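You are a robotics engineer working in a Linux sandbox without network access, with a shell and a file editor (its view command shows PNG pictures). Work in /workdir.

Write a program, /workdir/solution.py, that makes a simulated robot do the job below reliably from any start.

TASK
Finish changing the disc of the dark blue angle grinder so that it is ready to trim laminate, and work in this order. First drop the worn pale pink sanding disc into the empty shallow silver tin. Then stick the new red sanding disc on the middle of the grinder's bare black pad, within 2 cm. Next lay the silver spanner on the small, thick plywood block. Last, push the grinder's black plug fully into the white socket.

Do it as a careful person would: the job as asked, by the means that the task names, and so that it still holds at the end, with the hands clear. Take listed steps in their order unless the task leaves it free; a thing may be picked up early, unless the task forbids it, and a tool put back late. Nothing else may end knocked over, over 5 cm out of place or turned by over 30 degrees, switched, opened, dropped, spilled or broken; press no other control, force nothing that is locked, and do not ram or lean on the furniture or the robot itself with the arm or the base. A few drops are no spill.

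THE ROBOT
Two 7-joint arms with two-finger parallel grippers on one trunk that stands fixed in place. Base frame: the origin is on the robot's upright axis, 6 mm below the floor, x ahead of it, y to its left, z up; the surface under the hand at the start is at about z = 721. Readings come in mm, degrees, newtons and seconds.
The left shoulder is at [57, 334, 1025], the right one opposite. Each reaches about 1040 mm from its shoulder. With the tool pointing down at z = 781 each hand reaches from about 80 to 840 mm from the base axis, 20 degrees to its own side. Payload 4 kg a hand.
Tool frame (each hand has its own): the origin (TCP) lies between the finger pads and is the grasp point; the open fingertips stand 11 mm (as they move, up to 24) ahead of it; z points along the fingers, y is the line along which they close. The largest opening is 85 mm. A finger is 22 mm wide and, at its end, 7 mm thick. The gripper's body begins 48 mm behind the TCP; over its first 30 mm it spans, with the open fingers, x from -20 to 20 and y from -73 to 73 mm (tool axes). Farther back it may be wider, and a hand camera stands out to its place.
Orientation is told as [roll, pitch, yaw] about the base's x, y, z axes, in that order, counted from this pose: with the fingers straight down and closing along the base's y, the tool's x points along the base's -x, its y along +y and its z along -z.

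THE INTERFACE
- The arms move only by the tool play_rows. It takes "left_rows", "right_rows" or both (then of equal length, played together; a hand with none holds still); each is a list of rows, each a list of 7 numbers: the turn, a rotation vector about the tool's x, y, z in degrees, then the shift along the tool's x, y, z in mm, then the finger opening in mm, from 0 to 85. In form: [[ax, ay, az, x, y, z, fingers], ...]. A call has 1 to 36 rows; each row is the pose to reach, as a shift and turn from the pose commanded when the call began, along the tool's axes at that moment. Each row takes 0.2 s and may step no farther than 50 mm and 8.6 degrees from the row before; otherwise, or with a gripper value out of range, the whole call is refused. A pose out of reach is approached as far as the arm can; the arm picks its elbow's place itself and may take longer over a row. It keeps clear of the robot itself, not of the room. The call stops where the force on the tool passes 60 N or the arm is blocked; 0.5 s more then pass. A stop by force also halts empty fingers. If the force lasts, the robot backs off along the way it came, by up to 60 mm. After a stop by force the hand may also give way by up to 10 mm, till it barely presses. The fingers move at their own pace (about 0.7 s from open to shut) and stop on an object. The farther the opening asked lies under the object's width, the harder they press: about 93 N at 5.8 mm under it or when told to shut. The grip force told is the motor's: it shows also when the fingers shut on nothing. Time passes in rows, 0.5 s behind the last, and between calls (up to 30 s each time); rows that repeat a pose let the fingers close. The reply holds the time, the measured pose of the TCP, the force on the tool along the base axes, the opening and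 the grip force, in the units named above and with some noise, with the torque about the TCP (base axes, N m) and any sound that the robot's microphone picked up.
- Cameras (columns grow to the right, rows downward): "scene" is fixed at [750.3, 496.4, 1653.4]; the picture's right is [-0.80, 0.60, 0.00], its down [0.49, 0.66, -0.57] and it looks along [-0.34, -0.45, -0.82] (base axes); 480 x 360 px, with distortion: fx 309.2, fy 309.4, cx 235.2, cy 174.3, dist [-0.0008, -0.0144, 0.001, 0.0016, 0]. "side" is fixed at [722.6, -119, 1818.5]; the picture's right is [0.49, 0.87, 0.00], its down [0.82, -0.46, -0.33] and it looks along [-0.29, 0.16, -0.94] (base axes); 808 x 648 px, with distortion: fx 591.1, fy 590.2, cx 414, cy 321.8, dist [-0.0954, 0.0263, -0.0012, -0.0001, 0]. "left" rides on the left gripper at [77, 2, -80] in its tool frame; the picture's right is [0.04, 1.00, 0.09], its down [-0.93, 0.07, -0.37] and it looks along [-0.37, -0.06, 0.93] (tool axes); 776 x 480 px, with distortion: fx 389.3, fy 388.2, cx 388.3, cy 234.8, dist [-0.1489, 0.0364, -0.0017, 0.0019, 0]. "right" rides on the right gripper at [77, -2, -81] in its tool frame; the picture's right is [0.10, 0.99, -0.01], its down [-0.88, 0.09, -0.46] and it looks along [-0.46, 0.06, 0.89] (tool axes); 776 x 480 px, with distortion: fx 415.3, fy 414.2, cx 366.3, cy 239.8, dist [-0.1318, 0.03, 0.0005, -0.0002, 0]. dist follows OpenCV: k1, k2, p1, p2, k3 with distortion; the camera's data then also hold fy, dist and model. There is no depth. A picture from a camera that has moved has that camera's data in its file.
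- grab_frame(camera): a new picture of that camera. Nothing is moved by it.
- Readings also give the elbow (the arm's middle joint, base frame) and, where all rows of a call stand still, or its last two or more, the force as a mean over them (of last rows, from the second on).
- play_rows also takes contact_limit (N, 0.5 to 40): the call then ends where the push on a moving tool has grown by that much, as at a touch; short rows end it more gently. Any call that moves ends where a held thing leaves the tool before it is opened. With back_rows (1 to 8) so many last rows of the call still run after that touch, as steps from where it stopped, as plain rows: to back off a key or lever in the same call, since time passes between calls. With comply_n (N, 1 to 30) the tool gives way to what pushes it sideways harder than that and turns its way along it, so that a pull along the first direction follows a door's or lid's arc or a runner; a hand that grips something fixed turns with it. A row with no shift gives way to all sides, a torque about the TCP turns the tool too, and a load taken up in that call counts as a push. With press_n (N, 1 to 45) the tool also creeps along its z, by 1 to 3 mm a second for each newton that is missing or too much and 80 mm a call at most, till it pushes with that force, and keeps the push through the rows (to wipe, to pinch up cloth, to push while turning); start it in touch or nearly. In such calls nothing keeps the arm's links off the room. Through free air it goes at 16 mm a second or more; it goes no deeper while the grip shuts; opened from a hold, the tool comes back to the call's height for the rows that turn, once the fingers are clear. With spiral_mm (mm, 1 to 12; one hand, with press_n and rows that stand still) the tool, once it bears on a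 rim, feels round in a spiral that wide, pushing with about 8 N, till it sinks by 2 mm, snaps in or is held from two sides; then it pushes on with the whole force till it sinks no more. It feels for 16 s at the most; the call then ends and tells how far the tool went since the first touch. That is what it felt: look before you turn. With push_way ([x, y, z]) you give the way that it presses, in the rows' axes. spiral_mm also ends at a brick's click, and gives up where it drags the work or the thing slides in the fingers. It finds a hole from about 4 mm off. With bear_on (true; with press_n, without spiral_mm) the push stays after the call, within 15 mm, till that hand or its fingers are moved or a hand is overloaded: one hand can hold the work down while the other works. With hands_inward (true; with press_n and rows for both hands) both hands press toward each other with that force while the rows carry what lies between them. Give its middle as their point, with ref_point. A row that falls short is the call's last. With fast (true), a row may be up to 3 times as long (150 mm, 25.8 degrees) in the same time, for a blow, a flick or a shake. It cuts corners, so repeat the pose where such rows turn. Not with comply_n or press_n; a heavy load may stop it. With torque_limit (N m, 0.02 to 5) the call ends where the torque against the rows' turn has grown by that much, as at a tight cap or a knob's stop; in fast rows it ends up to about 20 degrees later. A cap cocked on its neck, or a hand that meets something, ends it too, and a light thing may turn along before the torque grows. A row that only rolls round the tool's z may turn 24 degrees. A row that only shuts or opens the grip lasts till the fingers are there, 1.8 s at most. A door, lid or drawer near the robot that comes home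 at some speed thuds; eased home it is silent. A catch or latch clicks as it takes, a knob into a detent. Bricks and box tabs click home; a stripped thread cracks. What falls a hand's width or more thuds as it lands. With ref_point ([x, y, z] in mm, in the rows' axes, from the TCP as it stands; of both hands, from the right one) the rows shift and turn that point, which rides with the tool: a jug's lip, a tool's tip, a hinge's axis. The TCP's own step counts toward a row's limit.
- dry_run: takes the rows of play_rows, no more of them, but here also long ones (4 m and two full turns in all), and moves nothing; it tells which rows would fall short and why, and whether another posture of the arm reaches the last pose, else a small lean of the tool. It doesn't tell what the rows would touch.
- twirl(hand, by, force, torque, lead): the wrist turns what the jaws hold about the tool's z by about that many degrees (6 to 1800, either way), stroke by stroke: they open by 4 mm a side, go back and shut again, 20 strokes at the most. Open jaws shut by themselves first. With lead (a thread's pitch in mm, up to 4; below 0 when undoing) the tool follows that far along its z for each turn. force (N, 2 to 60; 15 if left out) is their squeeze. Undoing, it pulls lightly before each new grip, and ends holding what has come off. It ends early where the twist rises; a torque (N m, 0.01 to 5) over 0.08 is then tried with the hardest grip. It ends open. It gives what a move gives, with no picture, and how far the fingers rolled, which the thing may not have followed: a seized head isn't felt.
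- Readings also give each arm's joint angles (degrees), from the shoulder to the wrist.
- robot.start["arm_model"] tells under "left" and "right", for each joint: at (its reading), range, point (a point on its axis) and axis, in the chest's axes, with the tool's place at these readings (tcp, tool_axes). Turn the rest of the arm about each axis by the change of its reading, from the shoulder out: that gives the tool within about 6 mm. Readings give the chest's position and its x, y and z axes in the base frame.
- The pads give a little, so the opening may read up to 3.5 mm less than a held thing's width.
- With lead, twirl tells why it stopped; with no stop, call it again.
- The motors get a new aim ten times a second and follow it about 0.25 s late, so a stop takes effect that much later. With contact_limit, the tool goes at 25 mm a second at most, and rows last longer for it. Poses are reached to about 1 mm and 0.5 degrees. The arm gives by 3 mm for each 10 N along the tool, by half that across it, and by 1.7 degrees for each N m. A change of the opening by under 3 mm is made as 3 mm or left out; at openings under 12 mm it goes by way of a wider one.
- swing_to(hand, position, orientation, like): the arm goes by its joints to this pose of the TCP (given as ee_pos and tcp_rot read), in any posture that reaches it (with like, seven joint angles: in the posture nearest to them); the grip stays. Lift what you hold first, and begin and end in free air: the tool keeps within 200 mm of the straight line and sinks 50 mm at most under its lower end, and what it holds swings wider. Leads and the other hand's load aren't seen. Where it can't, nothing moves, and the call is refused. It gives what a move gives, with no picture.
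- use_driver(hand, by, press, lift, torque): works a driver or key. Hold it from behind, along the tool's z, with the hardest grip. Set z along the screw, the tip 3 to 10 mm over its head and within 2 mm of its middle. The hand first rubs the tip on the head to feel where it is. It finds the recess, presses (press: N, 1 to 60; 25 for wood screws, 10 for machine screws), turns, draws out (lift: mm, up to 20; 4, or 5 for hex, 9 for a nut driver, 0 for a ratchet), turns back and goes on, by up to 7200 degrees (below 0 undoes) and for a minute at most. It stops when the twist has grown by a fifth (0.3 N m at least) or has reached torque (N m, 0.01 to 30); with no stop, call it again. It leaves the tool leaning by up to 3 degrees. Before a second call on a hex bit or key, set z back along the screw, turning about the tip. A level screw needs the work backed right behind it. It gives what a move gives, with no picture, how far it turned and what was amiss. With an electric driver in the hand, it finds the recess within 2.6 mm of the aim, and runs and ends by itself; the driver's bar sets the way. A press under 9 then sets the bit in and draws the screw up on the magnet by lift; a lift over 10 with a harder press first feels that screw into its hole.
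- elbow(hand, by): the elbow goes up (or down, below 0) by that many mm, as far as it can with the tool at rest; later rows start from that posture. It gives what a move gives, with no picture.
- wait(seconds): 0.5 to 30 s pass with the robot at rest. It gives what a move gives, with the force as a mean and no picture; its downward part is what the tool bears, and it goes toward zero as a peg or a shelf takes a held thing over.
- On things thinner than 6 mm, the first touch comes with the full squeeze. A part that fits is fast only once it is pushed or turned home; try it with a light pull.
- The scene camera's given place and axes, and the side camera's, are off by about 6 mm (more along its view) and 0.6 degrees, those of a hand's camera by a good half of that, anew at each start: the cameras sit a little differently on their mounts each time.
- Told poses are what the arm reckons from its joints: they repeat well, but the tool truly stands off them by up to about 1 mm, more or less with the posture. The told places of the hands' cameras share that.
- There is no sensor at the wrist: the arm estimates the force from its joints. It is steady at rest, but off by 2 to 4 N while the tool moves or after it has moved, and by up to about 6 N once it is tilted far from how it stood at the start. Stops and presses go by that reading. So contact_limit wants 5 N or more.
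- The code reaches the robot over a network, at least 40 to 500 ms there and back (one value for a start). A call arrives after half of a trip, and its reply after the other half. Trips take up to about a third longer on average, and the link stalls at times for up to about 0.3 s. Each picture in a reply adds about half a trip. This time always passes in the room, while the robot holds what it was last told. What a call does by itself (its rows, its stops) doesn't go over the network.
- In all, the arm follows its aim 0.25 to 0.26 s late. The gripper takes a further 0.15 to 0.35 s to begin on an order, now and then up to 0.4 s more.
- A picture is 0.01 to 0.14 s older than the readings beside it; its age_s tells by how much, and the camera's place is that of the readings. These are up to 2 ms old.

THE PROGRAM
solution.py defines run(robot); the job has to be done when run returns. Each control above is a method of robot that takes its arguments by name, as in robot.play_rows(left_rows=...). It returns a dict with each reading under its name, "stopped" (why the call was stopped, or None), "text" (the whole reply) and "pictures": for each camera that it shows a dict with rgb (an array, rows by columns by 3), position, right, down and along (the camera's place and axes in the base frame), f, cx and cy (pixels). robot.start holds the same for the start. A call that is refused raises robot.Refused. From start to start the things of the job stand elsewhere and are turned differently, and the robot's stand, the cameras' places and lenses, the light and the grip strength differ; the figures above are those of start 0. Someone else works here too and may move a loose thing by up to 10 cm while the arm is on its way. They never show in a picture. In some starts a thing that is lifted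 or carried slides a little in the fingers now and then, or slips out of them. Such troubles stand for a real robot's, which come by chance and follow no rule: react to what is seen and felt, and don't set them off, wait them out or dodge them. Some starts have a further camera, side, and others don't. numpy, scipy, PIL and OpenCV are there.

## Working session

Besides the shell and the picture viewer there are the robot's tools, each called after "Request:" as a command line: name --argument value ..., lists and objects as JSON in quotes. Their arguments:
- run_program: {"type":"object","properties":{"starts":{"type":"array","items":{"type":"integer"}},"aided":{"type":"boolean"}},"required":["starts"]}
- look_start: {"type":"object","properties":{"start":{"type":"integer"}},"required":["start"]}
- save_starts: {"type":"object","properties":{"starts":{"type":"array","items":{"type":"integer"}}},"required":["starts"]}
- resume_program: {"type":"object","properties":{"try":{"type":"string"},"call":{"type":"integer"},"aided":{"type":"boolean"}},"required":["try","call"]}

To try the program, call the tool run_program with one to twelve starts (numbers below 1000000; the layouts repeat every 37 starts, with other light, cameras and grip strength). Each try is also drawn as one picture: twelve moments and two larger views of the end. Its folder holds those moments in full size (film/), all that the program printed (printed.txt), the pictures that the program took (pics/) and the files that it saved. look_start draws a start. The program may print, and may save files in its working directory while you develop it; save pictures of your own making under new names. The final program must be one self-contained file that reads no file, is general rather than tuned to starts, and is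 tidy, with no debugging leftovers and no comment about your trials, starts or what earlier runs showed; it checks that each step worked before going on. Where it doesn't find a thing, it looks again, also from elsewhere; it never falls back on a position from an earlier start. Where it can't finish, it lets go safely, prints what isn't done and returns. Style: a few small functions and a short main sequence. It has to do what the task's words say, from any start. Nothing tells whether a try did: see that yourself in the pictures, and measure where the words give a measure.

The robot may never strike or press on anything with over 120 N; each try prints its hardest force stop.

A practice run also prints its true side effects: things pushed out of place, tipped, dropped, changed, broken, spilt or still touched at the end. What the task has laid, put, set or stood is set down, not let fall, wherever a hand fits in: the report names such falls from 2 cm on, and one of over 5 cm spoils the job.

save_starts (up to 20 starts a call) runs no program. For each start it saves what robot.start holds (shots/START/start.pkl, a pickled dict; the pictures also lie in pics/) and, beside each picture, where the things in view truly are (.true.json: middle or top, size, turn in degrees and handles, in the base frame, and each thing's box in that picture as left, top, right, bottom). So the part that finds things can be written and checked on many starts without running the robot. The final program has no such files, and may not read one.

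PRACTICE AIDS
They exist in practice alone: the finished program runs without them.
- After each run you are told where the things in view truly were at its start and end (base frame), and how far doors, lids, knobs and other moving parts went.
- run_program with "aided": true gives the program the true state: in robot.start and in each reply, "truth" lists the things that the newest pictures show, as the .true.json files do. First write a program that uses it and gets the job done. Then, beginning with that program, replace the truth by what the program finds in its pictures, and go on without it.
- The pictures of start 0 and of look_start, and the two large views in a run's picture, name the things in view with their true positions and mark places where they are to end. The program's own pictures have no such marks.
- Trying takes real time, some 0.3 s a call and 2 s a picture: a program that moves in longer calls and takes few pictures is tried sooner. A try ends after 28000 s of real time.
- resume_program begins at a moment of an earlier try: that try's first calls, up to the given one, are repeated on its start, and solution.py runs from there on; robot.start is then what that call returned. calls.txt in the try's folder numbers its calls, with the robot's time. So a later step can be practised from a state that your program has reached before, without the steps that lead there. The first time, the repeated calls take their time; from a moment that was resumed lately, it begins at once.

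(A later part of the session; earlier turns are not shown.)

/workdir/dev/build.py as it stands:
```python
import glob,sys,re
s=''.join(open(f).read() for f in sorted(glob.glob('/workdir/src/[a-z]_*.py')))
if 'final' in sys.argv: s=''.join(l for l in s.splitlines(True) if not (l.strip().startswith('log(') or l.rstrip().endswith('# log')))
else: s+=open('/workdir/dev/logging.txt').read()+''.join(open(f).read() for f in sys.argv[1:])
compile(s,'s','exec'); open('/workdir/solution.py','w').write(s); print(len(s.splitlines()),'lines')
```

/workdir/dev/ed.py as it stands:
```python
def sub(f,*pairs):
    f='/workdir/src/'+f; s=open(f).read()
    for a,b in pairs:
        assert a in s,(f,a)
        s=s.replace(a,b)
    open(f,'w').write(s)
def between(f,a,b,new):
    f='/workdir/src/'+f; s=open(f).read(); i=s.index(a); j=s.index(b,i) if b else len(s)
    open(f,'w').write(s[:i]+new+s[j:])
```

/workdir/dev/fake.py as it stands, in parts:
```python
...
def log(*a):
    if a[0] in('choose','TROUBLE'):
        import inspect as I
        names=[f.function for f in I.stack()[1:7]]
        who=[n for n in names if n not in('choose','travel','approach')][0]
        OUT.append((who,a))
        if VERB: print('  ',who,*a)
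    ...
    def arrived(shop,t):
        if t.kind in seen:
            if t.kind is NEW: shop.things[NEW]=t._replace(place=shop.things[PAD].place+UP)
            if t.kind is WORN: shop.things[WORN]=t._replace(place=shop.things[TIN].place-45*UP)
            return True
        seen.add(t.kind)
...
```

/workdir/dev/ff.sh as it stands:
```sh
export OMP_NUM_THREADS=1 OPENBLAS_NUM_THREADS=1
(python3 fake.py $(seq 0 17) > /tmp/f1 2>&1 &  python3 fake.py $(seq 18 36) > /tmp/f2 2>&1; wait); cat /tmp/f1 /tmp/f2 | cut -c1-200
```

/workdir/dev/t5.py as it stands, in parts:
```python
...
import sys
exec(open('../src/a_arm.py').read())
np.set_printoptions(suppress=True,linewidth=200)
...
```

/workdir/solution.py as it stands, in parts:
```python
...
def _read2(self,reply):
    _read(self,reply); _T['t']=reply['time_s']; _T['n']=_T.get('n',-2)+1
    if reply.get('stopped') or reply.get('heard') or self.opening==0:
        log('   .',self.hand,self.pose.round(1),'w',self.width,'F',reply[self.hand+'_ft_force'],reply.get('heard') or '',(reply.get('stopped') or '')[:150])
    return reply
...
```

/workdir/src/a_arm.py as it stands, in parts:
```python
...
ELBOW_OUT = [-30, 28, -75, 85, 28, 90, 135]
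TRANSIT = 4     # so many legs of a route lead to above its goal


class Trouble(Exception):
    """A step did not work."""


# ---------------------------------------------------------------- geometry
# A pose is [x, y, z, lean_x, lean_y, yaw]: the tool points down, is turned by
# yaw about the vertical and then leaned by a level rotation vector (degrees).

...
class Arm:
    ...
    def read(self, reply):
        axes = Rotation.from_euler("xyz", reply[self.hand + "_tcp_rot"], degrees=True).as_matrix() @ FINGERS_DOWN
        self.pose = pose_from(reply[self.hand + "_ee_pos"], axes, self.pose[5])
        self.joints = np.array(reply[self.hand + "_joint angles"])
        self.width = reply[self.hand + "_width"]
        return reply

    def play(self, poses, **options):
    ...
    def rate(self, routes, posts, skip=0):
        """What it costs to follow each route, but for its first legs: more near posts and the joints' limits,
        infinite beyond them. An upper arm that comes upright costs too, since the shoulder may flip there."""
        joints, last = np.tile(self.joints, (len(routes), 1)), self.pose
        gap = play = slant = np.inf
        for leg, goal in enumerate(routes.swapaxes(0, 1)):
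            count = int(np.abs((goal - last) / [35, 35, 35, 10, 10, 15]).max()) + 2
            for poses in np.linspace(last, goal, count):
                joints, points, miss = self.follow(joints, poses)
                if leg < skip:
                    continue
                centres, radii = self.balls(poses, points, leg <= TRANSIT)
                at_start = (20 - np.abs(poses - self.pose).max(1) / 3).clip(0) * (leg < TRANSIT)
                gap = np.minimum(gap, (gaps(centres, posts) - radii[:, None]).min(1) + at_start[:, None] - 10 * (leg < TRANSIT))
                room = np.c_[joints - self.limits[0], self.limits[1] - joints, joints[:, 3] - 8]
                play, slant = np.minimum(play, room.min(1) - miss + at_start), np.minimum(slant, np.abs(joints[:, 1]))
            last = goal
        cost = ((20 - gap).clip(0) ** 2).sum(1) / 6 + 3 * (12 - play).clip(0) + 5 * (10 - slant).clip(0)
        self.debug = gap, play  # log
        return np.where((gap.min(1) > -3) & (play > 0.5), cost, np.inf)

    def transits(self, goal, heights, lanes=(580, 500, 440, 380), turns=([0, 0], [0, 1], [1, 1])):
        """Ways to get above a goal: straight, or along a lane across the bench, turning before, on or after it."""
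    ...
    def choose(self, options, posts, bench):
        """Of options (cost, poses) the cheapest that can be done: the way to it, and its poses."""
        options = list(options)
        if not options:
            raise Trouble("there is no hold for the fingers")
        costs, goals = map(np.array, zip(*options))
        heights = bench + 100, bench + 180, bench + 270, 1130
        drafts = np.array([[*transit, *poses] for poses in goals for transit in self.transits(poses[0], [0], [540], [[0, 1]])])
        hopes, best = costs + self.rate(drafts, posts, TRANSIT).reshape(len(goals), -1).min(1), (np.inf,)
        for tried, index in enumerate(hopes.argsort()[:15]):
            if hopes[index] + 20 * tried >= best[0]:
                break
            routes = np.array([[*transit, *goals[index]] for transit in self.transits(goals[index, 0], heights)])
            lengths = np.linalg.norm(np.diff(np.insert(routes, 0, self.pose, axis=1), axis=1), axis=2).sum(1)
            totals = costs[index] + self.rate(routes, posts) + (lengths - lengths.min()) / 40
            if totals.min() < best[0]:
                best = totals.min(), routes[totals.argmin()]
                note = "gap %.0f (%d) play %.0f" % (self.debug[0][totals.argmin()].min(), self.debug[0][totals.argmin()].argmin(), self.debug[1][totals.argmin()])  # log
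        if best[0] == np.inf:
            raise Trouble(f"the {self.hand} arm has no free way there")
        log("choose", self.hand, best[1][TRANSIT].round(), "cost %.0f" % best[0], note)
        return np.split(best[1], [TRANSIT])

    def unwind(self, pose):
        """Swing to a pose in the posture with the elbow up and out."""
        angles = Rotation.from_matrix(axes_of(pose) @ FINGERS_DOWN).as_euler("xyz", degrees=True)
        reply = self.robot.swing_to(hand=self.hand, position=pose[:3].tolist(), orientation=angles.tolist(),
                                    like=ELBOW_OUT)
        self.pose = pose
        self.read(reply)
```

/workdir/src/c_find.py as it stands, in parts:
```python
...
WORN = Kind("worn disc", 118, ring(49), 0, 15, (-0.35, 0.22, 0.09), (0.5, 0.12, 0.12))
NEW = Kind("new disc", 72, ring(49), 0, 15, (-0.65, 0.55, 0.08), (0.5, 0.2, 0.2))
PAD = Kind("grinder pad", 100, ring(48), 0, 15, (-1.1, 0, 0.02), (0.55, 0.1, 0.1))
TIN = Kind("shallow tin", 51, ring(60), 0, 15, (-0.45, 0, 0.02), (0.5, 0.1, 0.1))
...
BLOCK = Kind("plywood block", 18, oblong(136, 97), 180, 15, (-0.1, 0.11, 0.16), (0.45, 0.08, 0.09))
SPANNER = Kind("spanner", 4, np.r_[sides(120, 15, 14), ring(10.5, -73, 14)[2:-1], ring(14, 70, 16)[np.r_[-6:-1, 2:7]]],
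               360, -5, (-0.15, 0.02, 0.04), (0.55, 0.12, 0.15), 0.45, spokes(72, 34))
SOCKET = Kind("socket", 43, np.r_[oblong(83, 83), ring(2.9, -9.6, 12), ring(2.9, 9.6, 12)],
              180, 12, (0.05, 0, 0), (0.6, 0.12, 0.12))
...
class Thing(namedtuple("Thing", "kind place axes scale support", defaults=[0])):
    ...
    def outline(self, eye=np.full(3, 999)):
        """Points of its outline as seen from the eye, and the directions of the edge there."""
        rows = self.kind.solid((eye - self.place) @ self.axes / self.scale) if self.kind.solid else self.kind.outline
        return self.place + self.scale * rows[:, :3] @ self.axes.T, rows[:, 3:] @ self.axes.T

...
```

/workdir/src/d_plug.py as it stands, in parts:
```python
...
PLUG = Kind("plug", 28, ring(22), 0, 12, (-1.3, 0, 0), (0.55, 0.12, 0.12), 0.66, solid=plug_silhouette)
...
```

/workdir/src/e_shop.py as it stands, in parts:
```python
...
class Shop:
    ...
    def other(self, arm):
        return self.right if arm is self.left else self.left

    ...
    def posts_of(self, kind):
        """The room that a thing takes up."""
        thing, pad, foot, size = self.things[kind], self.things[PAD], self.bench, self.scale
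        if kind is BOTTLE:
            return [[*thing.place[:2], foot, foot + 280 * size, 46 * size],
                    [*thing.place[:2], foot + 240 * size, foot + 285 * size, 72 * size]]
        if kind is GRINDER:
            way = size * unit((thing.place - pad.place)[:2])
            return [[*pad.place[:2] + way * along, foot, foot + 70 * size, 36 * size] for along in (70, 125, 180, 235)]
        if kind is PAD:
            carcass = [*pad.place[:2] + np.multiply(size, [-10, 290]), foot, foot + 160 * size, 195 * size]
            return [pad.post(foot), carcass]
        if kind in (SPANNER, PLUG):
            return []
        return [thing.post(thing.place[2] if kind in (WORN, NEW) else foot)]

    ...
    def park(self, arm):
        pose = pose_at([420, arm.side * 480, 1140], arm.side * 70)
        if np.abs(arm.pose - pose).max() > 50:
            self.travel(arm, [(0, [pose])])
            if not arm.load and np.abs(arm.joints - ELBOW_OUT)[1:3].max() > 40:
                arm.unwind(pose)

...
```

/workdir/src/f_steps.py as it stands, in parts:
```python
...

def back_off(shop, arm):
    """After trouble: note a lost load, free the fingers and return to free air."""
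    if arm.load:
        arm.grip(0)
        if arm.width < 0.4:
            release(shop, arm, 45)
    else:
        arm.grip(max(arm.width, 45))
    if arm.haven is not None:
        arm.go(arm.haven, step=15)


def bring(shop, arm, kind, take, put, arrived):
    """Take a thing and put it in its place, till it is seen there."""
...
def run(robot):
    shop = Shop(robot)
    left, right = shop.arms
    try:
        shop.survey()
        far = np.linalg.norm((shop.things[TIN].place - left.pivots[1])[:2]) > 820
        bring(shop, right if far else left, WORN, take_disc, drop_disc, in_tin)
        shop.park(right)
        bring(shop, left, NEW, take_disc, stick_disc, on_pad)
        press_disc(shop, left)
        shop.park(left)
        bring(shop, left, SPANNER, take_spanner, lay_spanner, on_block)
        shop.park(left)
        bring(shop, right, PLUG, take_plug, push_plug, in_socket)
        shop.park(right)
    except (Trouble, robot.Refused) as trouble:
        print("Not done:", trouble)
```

```bash
cd /workdir/dev && python3 - <<'E'
from ed import *
sub('a_arm.py',("        return np.where((gap.min(1) > -3) & (play > 0.5), cost, np.inf)","        return cost + BLOCKED * ((gap.min(1) < -3) | (play < (-5 if skip else 0.5)))"),
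("TRANSIT = 4 ","BLOCKED = 1e4   # the cost of a route that cannot be taken\nTRANSIT = 4 "),("infinite beyond them","BLOCKED beyond them"),
('''class Trouble(Exception):
    """A step did not work."""
''','''class Trouble(Exception):
    """A step did not work."""


class NoWay(Trouble):
    """An arm cannot get where it should."""
'''))
between('a_arm.py',"        options = list(options)","    def unwind",'''        options = list(options)
        if not options:
            raise NoWay("there is no hold for the fingers")
        costs, goals = map(np.array, zip(*options))
        heights = bench + 100, bench + 180, bench + 270, 1130
        drafts = np.array([[*transit, *poses] for poses in goals for transit in self.transits(poses[0], [0], [540], [[0, 1]])])
        hopes = costs + self.rate(drafts, posts, TRANSIT).reshape(len(goals), -1).min(1)
        best, least = None, 1500
        while hopes.min() < least:
            index = hopes.argmin()
            routes = np.array([[*transit, *goals[index]] for transit in self.transits(goals[index, 0], heights)])
            lengths = np.linalg.norm(np.diff(np.insert(routes, 0, self.pose, axis=1), axis=1), axis=2).sum(1)
            totals = costs[index] + self.rate(routes, posts) + (lengths - lengths.min()) / 40
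            if totals.min() < least:
                best, least = routes[totals.argmin()], totals.min()
                note = "gap %.0f (%d) play %.0f" % (self.debug[0][totals.argmin()].min(), self.debug[0][totals.argmin()].argmin(), self.debug[1][totals.argmin()])  # log
            hopes += 20 + 40 * (np.abs(goals[:, 0, 5] - goals[index, 0, 5]) < 15)
            hopes[index] = BLOCKED
        if best is None:
            raise NoWay(f"the {self.hand} arm has no free way there")
        log("choose", self.hand, best[TRANSIT].round(), "cost %.0f" % least, note)
        return np.split(best, [TRANSIT])

''')
sub('e_shop.py',('''        if kind in (SPANNER, PLUG):
''','''        if kind in (BLOCK, SOCKET):
            length, width, _ = thing.scale * kind.outline[:, :3].max(0) - 20
            spots = [thing.place + thing.axes @ [x * length, y * width, 0] for x in (-1, 0, 1) for y in (-1, 1)]
            return [[x, y, foot, top, 23] for x, y, top in spots]
        if kind in (SPANNER, PLUG):
'''))
sub('f_steps.py',('''            back_off(shop, arm)
''','''            back_off(shop, arm)
            if isinstance(trouble, NoWay) and not arm.load:
                shop.park(arm)
                arm = shop.other(arm)
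'''),("                    return\n","                    return arm\n"),
("        bring(shop, right if far else left, WORN, take_disc, drop_disc, in_tin)\n        shop.park(right)\n","        if bring(shop, right if far else left, WORN, take_disc, drop_disc, in_tin) is right:\n            shop.park(right)\n"),
("        bring(shop, left, SPANNER, take_spanner, lay_spanner, on_block)\n        shop.park(left)\n","        shop.park(bring(shop, left, SPANNER, take_spanner, lay_spanner, on_block))\n"),
("        bring(shop, right, PLUG, take_plug, push_plug, in_socket)\n        shop.park(right)\n","        shop.park(bring(shop, right, PLUG, take_plug, push_plug, in_socket))\n"))
s=open('fake.py').read()
s=s.replace("        if t.kind in seen:","        if np.linalg.norm((t.place-shop.things[{WORN:TIN,NEW:PAD,SPANNER:BLOCK,PLUG:SOCKET}[t.kind]].place)[:2])<30:")
open('fake.py','w').write(s)
s=open('logging.txt').read().replace("or self.opening==0","or (self.load and abs(self.width-_T.get('w',0))>.25)").replace("    return reply\nArm","    _T['w']=self.width\n    return reply\nArm")
open('logging.txt','w').write(s)
E
python3 build.py; sh ff.sh | grep -E '!|Not|Error'
```

```text
1051 lines
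Not done: the left arm has no free way there
3 rows 803 calls 96 22s look max 87 | take_di 103 g3 (6) p18|bring !spanner|bring !spanner|bring !spanner|bring !spanner|bring !spanner
Not done: the left arm has no free way there
5 rows 559 calls 76 126s look max 66 | take_di 92 g3 (6) p23|stick_d 73 g6 (7) p7|take_sp 101 g1 (13) p6|bring !spanner|bring !spanner|bring !spanner|bring !spanner|bring !spanner|bring !spanner
30 rows 1054 calls 107 25s look max 87 | take_di 79 g3 (5) p14|take_di 70 g3 (6) p23|bring !spanner|take_sp 70 g6 (14) p9|lay_spa 151 g-3 (13) p12
```

Request:
run_program --starts '[0,1,2,4,6,8]' --aided true

```text
start 0: the program ran to its end; ended at 615 s after 291 calls; force stops 0; side effects: none; picture: runs/019_start0/film.png
truly, at the start (base frame, mm): used sanding disc middle [503.0, -62.0, 835.0], turned 97.0 degrees; shallow tin middle [728.0, -24.0, 746.0], turned -179.0 degrees; new coarse disc middle [473.0, 122.0, 788.0], turned 97.0 degrees; grinder pad face top [615.0, 422.0, 817.0], turned 97.0 degrees; spanner middle [671.0, 134.0, 725.0], turned -13.0 degrees; plywood block middle [378.0, 264.0, 729.0], turned -35.0 degrees; grinder plug middle [485.0, -458.0, 741.0], turned 147.0 degrees; socket middle [400.0, -367.0, 751.0], turned 97.0 degrees; glue spreader middle [553.0, 275.0, 986.0], turned 149.0 degrees; cut-off glue bottle middle [553.0, 275.0, 853.0], turned 124.0 degrees; small wax polish tin middle [473.0, 122.0, 754.0], turned 97.0 degrees; wood stain tin middle [522.0, -55.0, 778.0], turned 97.0 degrees; grinder cord middle [358.0, 254.0, 731.0]; claw hammer middle [566.0, -349.0, 735.0], turned 104.0 degrees; grinder switch middle [526.0, 380.0, 750.0], slid to 0.0 (shut 0.0, open 10.0); grinder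 pad middle [615.0, 422.0, 811.0], turned to 0.0 degrees (shut 0.0, open 360.0)
truly, at the end (base frame, mm): used sanding disc middle [732.0, -22.0, 726.0], turned 77.0 degrees; shallow tin middle [728.0, -24.0, 746.0], turned -179.0 degrees; new coarse disc middle [611.0, 419.0, 818.0], turned 49.0 degrees; grinder pad face top [615.0, 422.0, 817.0], turned 97.0 degrees; spanner middle [379.0, 265.0, 740.0], turned 25.0 degrees; plywood block middle [378.0, 264.0, 729.0], turned -35.0 degrees; grinder plug middle [485.0, -458.0, 741.0], turned 147.0 degrees; socket middle [400.0, -367.0, 751.0], turned 97.0 degrees; glue spreader middle [553.0, 275.0, 986.0], turned 149.0 degrees; grinder pad middle [615.0, 422.0, 811.0], turned to 0.0 degrees (shut 0.0, open 360.0); cut-off glue bottle middle [553.0, 275.0, 853.0], turned 124.0 degrees; angle grinder middle [501.0, 409.0, 756.0], turned 7.0 degrees; grinder switch middle [526.0, 380.0, 750.0], slid to 0.0 (shut 0.0, open 10.0); flat file middle [549.0, 496.0, 723.0], turned -171.0 degrees
truly, parts that move: grinder switch slides from 0 (shut) to 10 (open) mm: 0 at the start, 0 to 0 on the way, 0 at the end; grinder pad turns from 0 (shut) to 360 (open) degrees: 0 at the start, 0 to 0 on the way, 0 at the end
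spanner stopped in row 7 (left hand): the held thing left the tool; the commanded pose is now the measured one
spanner the fingers missed the spanner
spanner the fingers missed the spanner
spanner the spanner is not to be seen
Not done: 85.2 is not a number from 0 to 85

start 1: the program ran to its end; ended at 397 s after 163 calls; force stops 0; side effects: none; picture: runs/019_start1/film.png
truly, at the start (base frame, mm): used sanding disc middle [540.0, -113.0, 821.0], turned 89.0 degrees; shallow tin middle [757.0, -128.0, 734.0], turned 75.0 degrees; new coarse disc middle [536.0, 71.0, 777.0], turned 89.0 degrees; grinder pad face top [716.0, 343.0, 804.0], turned 89.0 degrees; spanner middle [680.0, 30.0, 714.0], turned 13.0 degrees; plywood block middle [442.0, 202.0, 719.0], turned 84.0 degrees; grinder plug middle [438.0, -159.0, 730.0], turned 142.0 degrees; socket middle [399.0, -395.0, 739.0], turned 89.0 degrees; glue spreader middle [706.0, 200.0, 977.0], turned 149.0 degrees; cut-off glue bottle middle [706.0, 200.0, 843.0], turned 124.0 degrees; grinder cord middle [418.0, 286.0, 712.0]; grinder switch middle [623.0, 314.0, 738.0], slid to 0.0 (shut 0.0, open 10.0); angle grinder middle [602.0, 346.0, 744.0], turned -1.0 degrees; small wax polish tin middle [536.0, 71.0, 743.0], turned 89.0 degrees; grinder pad middle [716.0, 343.0, 798.0], turned to 0.0 degrees (shut 0.0, open 360.0); wood stain tin middle [560.0, -108.0, 765.0], turned 89.0 degrees
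truly, at the end (base frame, mm): used sanding disc middle [756.0, -133.0, 714.0], turned 103.0 degrees; shallow tin middle [757.0, -128.0, 734.0], turned 75.0 degrees; new coarse disc middle [713.0, 344.0, 805.0], turned 31.0 degrees; grinder pad face top [716.0, 343.0, 804.0], turned 91.0 degrees; spanner middle [441.0, 211.0, 731.0], turned 85.0 degrees; plywood block middle [442.0, 202.0, 719.0], turned 84.0 degrees; grinder plug middle [399.0, -396.0, 753.0], turned 89.0 degrees; socket middle [399.0, -395.0, 739.0], turned 89.0 degrees; glue spreader middle [706.0, 200.0, 977.0], turned 149.0 degrees
truly, parts that move: grinder switch slides from 0 (shut) to 10 (open) mm: 0 at the start, 0 to 0 on the way, 0 at the end; grinder pad turns from 0 (shut) to 360 (open) degrees: 0 at the start, 0 to 2 on the way, 2 at the end

start 2: the program ran to its end; ended at 441 s after 196 calls; force stops 0; side effects: none; picture: runs/019_start2/film.png
truly, at the start (base frame, mm): used sanding disc middle [535.0, -134.0, 818.0], turned 95.0 degrees; shallow tin middle [741.0, -133.0, 731.0], turned 175.0 degrees; new coarse disc middle [512.0, 46.0, 776.0], turned 95.0 degrees; grinder pad face top [660.0, 334.0, 801.0], turned 95.0 degrees; spanner middle [718.0, 35.0, 711.0], turned -149.0 degrees; plywood block middle [437.0, 188.0, 715.0], turned -44.0 degrees; grinder plug middle [487.0, -215.0, 727.0], turned -22.0 degrees; socket middle [425.0, -427.0, 736.0], turned 95.0 degrees; glue spreader middle [652.0, 144.0, 963.0], turned 103.0 degrees; cut-off glue bottle middle [652.0, 144.0, 835.0], turned 78.0 degrees; grinder switch middle [572.0, 295.0, 735.0], slid to 0.0 (shut 0.0, open 10.0); grinder pad middle [660.0, 334.0, 795.0], turned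 to 0.0 degrees (shut 0.0, open 360.0); angle grinder middle [548.0, 325.0, 741.0], turned 5.0 degrees; grinder cord middle [382.0, 213.0, 716.0]; small wax polish tin middle [512.0, 46.0, 741.0], turned 95.0 degrees; wood stain tin middle [554.0, -128.0, 762.0], turned 95.0 degrees
truly, at the end (base frame, mm): used sanding disc middle [742.0, -135.0, 712.0], turned 28.0 degrees; shallow tin middle [741.0, -133.0, 731.0], turned 175.0 degrees; new coarse disc middle [672.0, 329.0, 801.0], turned 145.0 degrees; grinder pad face top [660.0, 334.0, 801.0], turned 95.0 degrees; spanner middle [436.0, 185.0, 726.0], turned 137.0 degrees; plywood block middle [437.0, 188.0, 715.0], turned -44.0 degrees; grinder plug middle [425.0, -427.0, 750.0], turned -86.0 degrees; socket middle [425.0, -427.0, 736.0], turned 95.0 degrees; glue spreader middle [652.0, 144.0, 963.0], turned 103.0 degrees; grinder pad middle [660.0, 334.0, 795.0], turned to 0.5 degrees (shut 0.0, open 360.0)
truly, parts that move: grinder switch slides from 0 (shut) to 10 (open) mm: 0 at the start, 0 to 0 on the way, 0 at the end; grinder pad turns from 0 (shut) to 360 (open) degrees: 0 at the start, 0 to 0.5 on the way, 0.5 at the end
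spanner the fingers missed the spanner
spanner the spanner is not to be seen

start 4: the program ran to its end; ended at 451 s after 175 calls; force stops 0; side effects: none; picture: runs/019_start4/film.png
truly, at the start (base frame, mm): used sanding disc middle [522.0, -125.0, 813.0], turned 87.0 degrees; shallow tin middle [724.0, -160.0, 726.0], turned -99.0 degrees; new coarse disc middle [525.0, 59.0, 773.0], turned 87.0 degrees; grinder pad face top [715.0, 324.0, 796.0], turned 87.0 degrees; spanner middle [680.0, 10.0, 705.0], turned 47.0 degrees; plywood block middle [484.0, 191.0, 710.0], turned 165.0 degrees; grinder plug middle [433.0, -457.0, 722.0], turned -169.0 degrees; socket middle [370.0, -402.0, 731.0], turned 87.0 degrees; glue spreader middle [713.0, 211.0, 950.0], turned 145.0 degrees; cut-off glue bottle middle [713.0, 211.0, 825.0], turned 120.0 degrees; small wax polish tin middle [525.0, 59.0, 737.0], turned 87.0 degrees; claw hammer middle [533.0, -413.0, 717.0], turned 93.0 degrees; laminate chip middle [620.0, -324.0, 703.0], turned 169.0 degrees; grinder switch middle [621.0, 298.0, 730.0], slid to 0.0 (shut 0.0, open 10.0); angle grinder middle [602.0, 331.0, 736.0], turned -3.0 degrees; grinder pad middle [715.0, 324.0, 791.0], turned to 0.0 degrees (shut 0.0, open 360.0)
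truly, at the end (base frame, mm): used sanding disc middle [727.0, -165.0, 707.0], turned 104.0 degrees; shallow tin middle [724.0, -160.0, 726.0], turned -99.0 degrees; new coarse disc middle [717.0, 322.0, 797.0], turned 137.0 degrees; grinder pad face top [715.0, 324.0, 796.0], turned 86.0 degrees; spanner middle [484.0, 191.0, 721.0], turned -15.0 degrees; plywood block middle [484.0, 191.0, 710.0], turned 165.0 degrees; grinder plug middle [370.0, -402.0, 745.0], turned -94.0 degrees; socket middle [370.0, -402.0, 731.0], turned 87.0 degrees; glue spreader middle [713.0, 211.0, 950.0], turned 145.0 degrees
truly, parts that move: grinder switch slides from 0 (shut) to 10 (open) mm: 0 at the start, 0 to 0 on the way, 0 at the end; grinder pad turns from 0 (shut) to 360 (open) degrees: 0 at the start, -0.6 to 0 on the way, -0.4 at the end

start 6: the program ran to its end; ended at 367 s after 137 calls; force stops 0; side effects: none; picture: runs/019_start6/film.png
truly, at the start (base frame, mm): used sanding disc middle [540.0, -166.0, 839.0], turned 85.0 degrees; shallow tin middle [783.0, -145.0, 750.0], turned -10.0 degrees; new coarse disc middle [548.0, 21.0, 793.0], turned 85.0 degrees; grinder pad face top [750.0, 287.0, 822.0], turned 85.0 degrees; spanner middle [648.0, -81.0, 729.0], turned -104.0 degrees; plywood block middle [518.0, 165.0, 734.0], turned 39.0 degrees; grinder plug middle [422.0, -293.0, 746.0], turned -14.0 degrees; socket middle [376.0, -444.0, 756.0], turned 85.0 degrees; glue spreader middle [710.0, 124.0, 972.0], turned 163.0 degrees; cut-off glue bottle middle [710.0, 124.0, 848.0], turned 138.0 degrees; wood stain tin middle [560.0, -163.0, 782.0], turned 85.0 degrees; grinder cord middle [440.0, 202.0, 733.0]; grinder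 switch middle [654.0, 263.0, 754.0], slid to 0.0 (shut 0.0, open 11.0); small wax polish tin middle [548.0, 21.0, 759.0], turned 85.0 degrees; angle grinder middle [634.0, 297.0, 760.0], turned -5.0 degrees; grinder pad middle [750.0, 287.0, 816.0], turned to 0.0 degrees (shut 0.0, open 360.0)
truly, at the end (base frame, mm): 
truly, parts that move: grinder switch slides from 0 (shut) to 11 (open) mm: 0 at the start, 0 to 0 on the way, 0 at the end; grinder pad turns from 0 (shut) to 360 (open) degrees: 0 at the start, 0 to 0.1 on the way, 0.1 at the end
spanner the spanner is not to be seen
Not done: 85.2 is not a number from 0 to 85

start 8: the program ran to its end; ended at 743 s after 326 calls; force stops 0; side effects: none; picture: runs/019_start8/film.png
truly, at the start (base frame, mm): used sanding disc middle [575.0, -71.0, 888.0], turned 93.0 degrees; shallow tin middle [751.0, -70.0, 793.0], turned 92.0 degrees; new coarse disc middle [556.0, 129.0, 840.0], turned 93.0 degrees; grinder pad face top [731.0, 442.0, 870.0], turned 93.0 degrees; spanner middle [790.0, 136.0, 770.0], turned -149.0 degrees; plywood block middle [504.0, 266.0, 775.0], turned -136.0 degrees; grinder plug middle [459.0, -286.0, 788.0], turned 145.0 degrees; socket middle [443.0, -392.0, 799.0], turned 93.0 degrees; small wax polish tin middle [556.0, 129.0, 803.0], turned 93.0 degrees; grinder cord middle [438.0, 337.0, 775.0]; glue spreader middle [731.0, 323.0, 1066.0], turned 169.0 degrees; wood stain tin middle [597.0, -65.0, 827.0], turned 93.0 degrees; cut-off glue bottle middle [731.0, 323.0, 916.0], turned 144.0 degrees; grinder switch middle [632.0, 403.0, 797.0], slid to 0.0 (shut 0.0, open 11.0); claw hammer middle [620.0, -384.0, 782.0], turned 100.0 degrees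; angle grinder middle [607.0, 436.0, 804.0], turned 3.0 degrees
truly, at the end (base frame, mm): used sanding disc middle [756.0, -72.0, 771.0], turned 43.0 degrees; shallow tin middle [751.0, -70.0, 793.0], turned 92.0 degrees; new coarse disc middle [731.0, 444.0, 870.0], turned 71.0 degrees; grinder pad face top [731.0, 442.0, 870.0], turned 91.0 degrees; spanner middle [503.0, 263.0, 787.0], turned -135.0 degrees; plywood block middle [504.0, 266.0, 775.0], turned -136.0 degrees; grinder plug middle [459.0, -286.0, 788.0], turned 145.0 degrees; socket middle [443.0, -392.0, 799.0], turned 93.0 degrees; small wax polish tin middle [557.0, 130.0, 803.0], turned 93.0 degrees; cut-off glue bottle middle [731.0, 323.0, 916.0], turned 144.0 degrees; glue spreader middle [731.0, 323.0, 1066.0], turned 169.0 degrees; grinder switch middle [632.0, 403.0, 797.0], slid to 0.0 (shut 0.0, open 11.0); grinder cord middle [438.0, 337.0, 775.0]; angle grinder middle [607.0, 436.0, 804.0], turned 3.0 degrees; grinder pad middle [731.0, 442.0, 863.0], turned to -2.2 degrees (shut 0.0, open 360.0); laminate chip middle [786.0, 264.0, 767.0], turned -144.0 degrees
truly, parts that move: grinder switch slides from 0 (shut) to 11 (open) mm: 0 at the start, 0 to 0 on the way, 0 at the end; grinder pad turns from 0 (shut) to 360 (open) degrees: 0 at the start, -2.2 to 0 on the way, -2.2 at the end
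spanner the spanner is not to be seen
spanner the spanner is not to be seen
spanner the spanner is not to be seen
spanner the spanner is not to be seen
spanner the spanner is not to be seen
Not done: the spanner is not to be seen
```

```bash
cd /workdir && wc -l src/* && cat src/a_arm.py
```

```text
  255 src/a_arm.py
  101 src/b_view.py
  169 src/c_find.py
   82 src/d_plug.py
  150 src/e_shop.py
  264 src/f_steps.py
 1021 total
import copy
import functools
import itertools
from collections import namedtuple
from dataclasses import dataclass

import cv2
import numpy as np
from scipy import ndimage, optimize, signal
from scipy.spatial.transform import Rotation

UP = np.array([0.0, 0.0, 1.0])
FINGERS_DOWN = np.diag([-1.0, 1.0, -1.0])
WIDE = 85.0     # largest opening of the fingers, mm
TIP = 24.0      # nearly shut fingertips stand this far ahead of the TCP
ELBOW_OUT = [-30, 28, -75, 85, 28, 90, 135]
BLOCKED = 1e4   # the cost of a route that cannot be taken
TRANSIT = 4     # so many legs of a route lead to above its goal


class Trouble(Exception):
    """A step did not work."""


class NoWay(Trouble):
    """An arm cannot get where it should."""


# ---------------------------------------------------------------- geometry
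# A pose is [x, y, z, lean_x, lean_y, yaw]: the tool points down, is turned by
# yaw about the vertical and then leaned by a level rotation vector (degrees).

def unit(v):
    return v / np.linalg.norm(v, axis=-1, keepdims=True)


def heading(angle):
    angle = np.radians(angle)
    return np.stack([np.cos(angle), np.sin(angle), 0 * angle], -1)


def bearing(v):
    return np.degrees(np.arctan2(v[1], v[0]))


def wrap(angle, period=360):
    return (angle + period / 2) % period - period / 2


def turn(vector):
    return Rotation.from_rotvec(vector, degrees=True).as_matrix()


def turn_of(matrix):
    return Rotation.from_matrix(matrix).as_rotvec(degrees=True)


def axes_of(pose):
    return turn(pose[..., 3:] * [1, 1, 0]) @ turn(pose[..., 3:] * UP) @ FINGERS_DOWN


def pose_at(place, yaw=0.0, lean=0.0, toward=0.0):
    """The pose whose fingers lean out of the vertical toward a bearing."""
    return np.r_[place, lean * heading(toward - 90)[:2], yaw]


def pose_from(place, axes, near_yaw):
    pose = pose_at(place, 0, np.degrees(np.arccos(np.clip(-axes[2, 2], -1, 1))), bearing(axes[:, 2]))
    yaw = bearing(turn(pose[3:]).T @ axes[:, 1]) - 90
    return np.r_[pose[:5], near_yaw + wrap(yaw - near_yaw)]


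def shifted(pose, by):
    return np.r_[pose[:3] + by, pose[3:]]


def at_height(pose, z):
    return np.r_[pose[:2], z, pose[3:]]


def by_point(pose, point=TIP * UP):
    """The pose that has a point of the tool, such as its fingertips, where this one has the TCP."""
    return shifted(pose, -axes_of(pose) @ point)


def gaps(points, posts):
    """Distances from points to posts, which are upright cylinders [x, y, foot, top, radius]."""
    points, (x, y, foot, top, radius) = np.float32(points), np.float32(posts).T
    aside = np.sqrt((points[..., :1] - x) ** 2 + (points[..., 1:2] - y) ** 2) - radius
    above = np.maximum(points[..., 2:] - top, foot - points[..., 2:])
    return np.sqrt(aside.clip(0) ** 2 + above.clip(0) ** 2) + np.maximum(aside, above).clip(None, 0)


# -------------------------------------------------------------------- arms

class Arm:
    """One arm: its readings, its moves and a model that foresees them."""

    def __init__(self, robot, hand):
        self.robot, self.hand = robot, hand
        self.side = 1 if hand == "left" else -1
        model = robot.start["arm_model"][hand]
        chest, origin = np.array(robot.start["chest axes"]), np.array(robot.start["chest position"])
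        self.zero, self.limits = np.array(model["at"]), np.array(model["range"]).T
        self.pivots, self.hinges = model["point"] @ chest + origin, unit(model["axis"] @ chest)
        self.zero_tcp, self.zero_axes = model["tcp"] @ chest + origin, turn(turn_of((model["tool_axes"] @ chest).T))
        self.pose, self.opening = np.zeros(6), WIDE
        self.haven = None   # the last pose in free air
        self.load = None    # the thing held, in the tool's frame
        self.camera_error = np.zeros(6)
        self.read(robot.start)

    def read(self, reply):
        axes = Rotation.from_euler("xyz", reply[self.hand + "_tcp_rot"], degrees=True).as_matrix() @ FINGERS_DOWN
        self.pose = pose_from(reply[self.hand + "_ee_pos"], axes, self.pose[5])
        self.joints = np.array(reply[self.hand + "_joint angles"])
        self.width = reply[self.hand + "_width"]
        return reply

    def play(self, poses, **options):
        poses, axes = np.array(poses), axes_of(self.pose)
        rows = np.c_[turn_of(axes.T @ axes_of(poses)), (poses[:, :3] - self.pose[:3]) @ axes,
                     np.full(len(poses), self.opening)]
        reply = self.robot.play_rows(**{self.hand + "_rows": rows.tolist()}, **options)
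        self.pose = (self.pose + poses[-1]) / 2
        return self.read(reply)

    def steps(self, poses, step):
        rows = [self.pose]
        for pose in poses:
            way = pose - rows[-1]
            count = max(np.linalg.norm(way[:3]) / step, (np.linalg.norm(way[3:5]) + abs(way[5])) / 8)
            rows += list(np.linspace(rows[-1], pose, int(count) + 2)[1:])
        return rows[1:]

    def go(self, *poses, step=35):
        """Move through the poses in free air."""
        rows = self.steps(poses, step)
        for first in range(0, len(rows), 36):
            stop = self.play(rows[first:first + 36])["stopped"]
            if stop:
                raise Trouble(stop)

    def grip(self, opening):
        self.opening = opening
        self.play([self.pose] * 3)

    def touch(self, pose, force=6):
        """Creep toward a pose till the tool meets something; tell whether it did."""
        return bool(self.play(self.steps([pose], 2), contact_limit=force)["stopped"])

    def press(self, force, rows, **options):
        down = (-UP @ axes_of(self.pose)).tolist()
        return self.play([self.pose] * rows, press_n=force, push_way=down, **options)

    def forward(self, joints):
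        """Tool places and axes, and the joints' points and axes, for rows of joint angles."""
        axes, shift, points, hinges = np.tile(np.eye(3), (len(joints), 1, 1)), 0, [], []
        for angle, pivot, hinge in zip((joints - self.zero).T, self.pivots, self.hinges):
            points.append(axes @ pivot + shift)
            hinges.append(axes @ hinge)
            axes = axes @ turn(angle[:, None] * hinge)
            shift = points[-1] - axes @ pivot
        return axes @ self.zero_tcp + shift, axes @ self.zero_axes, np.stack(points, 1), np.stack(hinges, 1)

    def follow(self, joints, poses):
        """The least change of the joints that reaches the nearby poses, and what is left over."""
        goal = axes_of(poses)
        for _ in range(3):
            place, axes, points, hinges = self.forward(joints)
            miss = np.c_[(poses[:, :3] - place) / 300, np.radians(turn_of(goal @ axes.mT))]
            rates = np.concatenate([np.cross(hinges, place[:, None] - points) / 300, hinges], 2)
            change = rates @ np.linalg.solve(rates.mT @ rates + 1e-3 * np.eye(6), miss[..., None])
            joints = np.clip(joints + np.degrees(change[..., 0]).clip(-20, 20), *self.limits)
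        return joints, points, 300 * np.linalg.norm(miss, axis=1)

    def balls(self, poses, points, loaded=False):
        """Hand, camera, forearm and load as balls: their centres at each pose, and their radii."""
        jaw = self.width / 2
        half = np.array([[6, jaw + 3, 18, 6], [-6, jaw + 3, 18, 6], [0, jaw + 6, -5, 12], [0, jaw + 16, -30, 16],
                         [0, 45 + jaw / 4, -62, 20], [0, 8, -95, 40], [55, 25, -150, 30]])
        balls = np.r_[half, half * [1, -1, 1, 1], [[0, 0, -145, 46], [0, 0, -200, 48], [0, 0, -255, 48], [77, 0, -90, 28]]]
        if loaded and self.load:
            balls = np.r_[balls, np.insert(self.load.outline()[0][::4], 3, 6, axis=1)]
        forearm = np.linspace(points[:, 5], points[:, 3], 4, axis=1)
        return (np.concatenate([poses[:, None, :3] + balls[:, :3] @ axes_of(poses).mT, forearm], 1),
                np.r_[balls[:, 3], [55] * 4])

    def posts(self):
        centres, radii = self.balls(self.pose[None], self.forward(self.joints[None])[2])
        return np.c_[centres[0, :, :2], centres[0, :, 2] - radii, centres[0, :, 2] + radii, radii].tolist()

    def rate(self, routes, posts, skip=0):
        """What it costs to follow each route, but for its first legs: more near posts and the joints' limits,
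        BLOCKED beyond them. An upper arm that comes upright costs too, since the shoulder may flip there."""
        joints, last = np.tile(self.joints, (len(routes), 1)), self.pose
        gap = play = slant = np.inf
        for leg, goal in enumerate(routes.swapaxes(0, 1)):
            count = int(np.abs((goal - last) / [35, 35, 35, 10, 10, 15]).max()) + 2
            for poses in np.linspace(last, goal, count):
                joints, points, miss = self.follow(joints, poses)
                if leg < skip:
                    continue
                centres, radii = self.balls(poses, points, leg <= TRANSIT)
                at_start = (20 - np.abs(poses - self.pose).max(1) / 3).clip(0) * (leg < TRANSIT)
                gap = np.minimum(gap, (gaps(centres, posts) - radii[:, None]).min(1) + at_start[:, None] - 10 * (leg < TRANSIT))
                room = np.c_[joints - self.limits[0], self.limits[1] - joints, joints[:, 3] - 8]
                play, slant = np.minimum(play, room.min(1) - miss + at_start), np.minimum(slant, np.abs(joints[:, 1]))
            last = goal
        cost = ((20 - gap).clip(0) ** 2).sum(1) / 6 + 3 * (12 - play).clip(0) + 5 * (10 - slant).clip(0)
        self.debug = gap, play  # log
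        return cost + BLOCKED * ((gap.min(1) < -3) | (play < (-5 if skip else 0.5)))

    def transits(self, goal, heights, lanes=(580, 500, 440, 380), turns=([0, 0], [0, 1], [1, 1])):
        """Ways to get above a goal: straight, or along a lane across the bench, turning before, on or after it."""
        for z in heights:
            start, end = (at_height(pose, max(pose[2], z)) for pose in (self.pose, goal))
            yield [start, start, end, end]
            for x, lean, yaws in itertools.product(lanes, (1, 0), turns):
                lane = np.array([start, end]) * [1, 1, 1, lean, lean, 1]
                lane[:, 0], lane[:, 5] = x, lane[yaws, 5]
                yield [start, *lane, end]

    def choose(self, options, posts, bench):
        """Of options (cost, poses) the cheapest that can be done: the way to it, and its poses."""
        options = list(options)
        if not options:
            raise NoWay("there is no hold for the fingers")
        costs, goals = map(np.array, zip(*options))
        heights = bench + 100, bench + 180, bench + 270, 1130
        drafts = np.array([[*transit, *poses] for poses in goals for transit in self.transits(poses[0], [0], [540], [[0, 1]])])
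        hopes = costs + self.rate(drafts, posts, TRANSIT).reshape(len(goals), -1).min(1)
        best, least = None, 1500
        while hopes.min() < least:
            index = hopes.argmin()
            routes = np.array([[*transit, *goals[index]] for transit in self.transits(goals[index, 0], heights)])
            lengths = np.linalg.norm(np.diff(np.insert(routes, 0, self.pose, axis=1), axis=1), axis=2).sum(1)
            totals = costs[index] + self.rate(routes, posts) + (lengths - lengths.min()) / 40
            if totals.min() < least:
                best, least = routes[totals.argmin()], totals.min()
                note = "gap %.0f (%d) play %.0f" % (self.debug[0][totals.argmin()].min(), self.debug[0][totals.argmin()].argmin(), self.debug[1][totals.argmin()])  # log
            hopes += 20 + 40 * (np.abs(goals[:, 0, 5] - goals[index, 0, 5]) < 15)
            hopes[index] = BLOCKED
        if best is None:
            raise NoWay(f"the {self.hand} arm has no free way there")
        log("choose", self.hand, best[TRANSIT].round(), "cost %.0f" % least, note)
        return np.split(best, [TRANSIT])

    def unwind(self, pose):
        """Swing to a pose in the posture with the elbow up and out."""
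        angles = Rotation.from_matrix(axes_of(pose) @ FINGERS_DOWN).as_euler("xyz", degrees=True)
        reply = self.robot.swing_to(hand=self.hand, position=pose[:3].tolist(), orientation=angles.tolist(),
                                    like=ELBOW_OUT)
        self.pose = pose
        self.read(reply)
```

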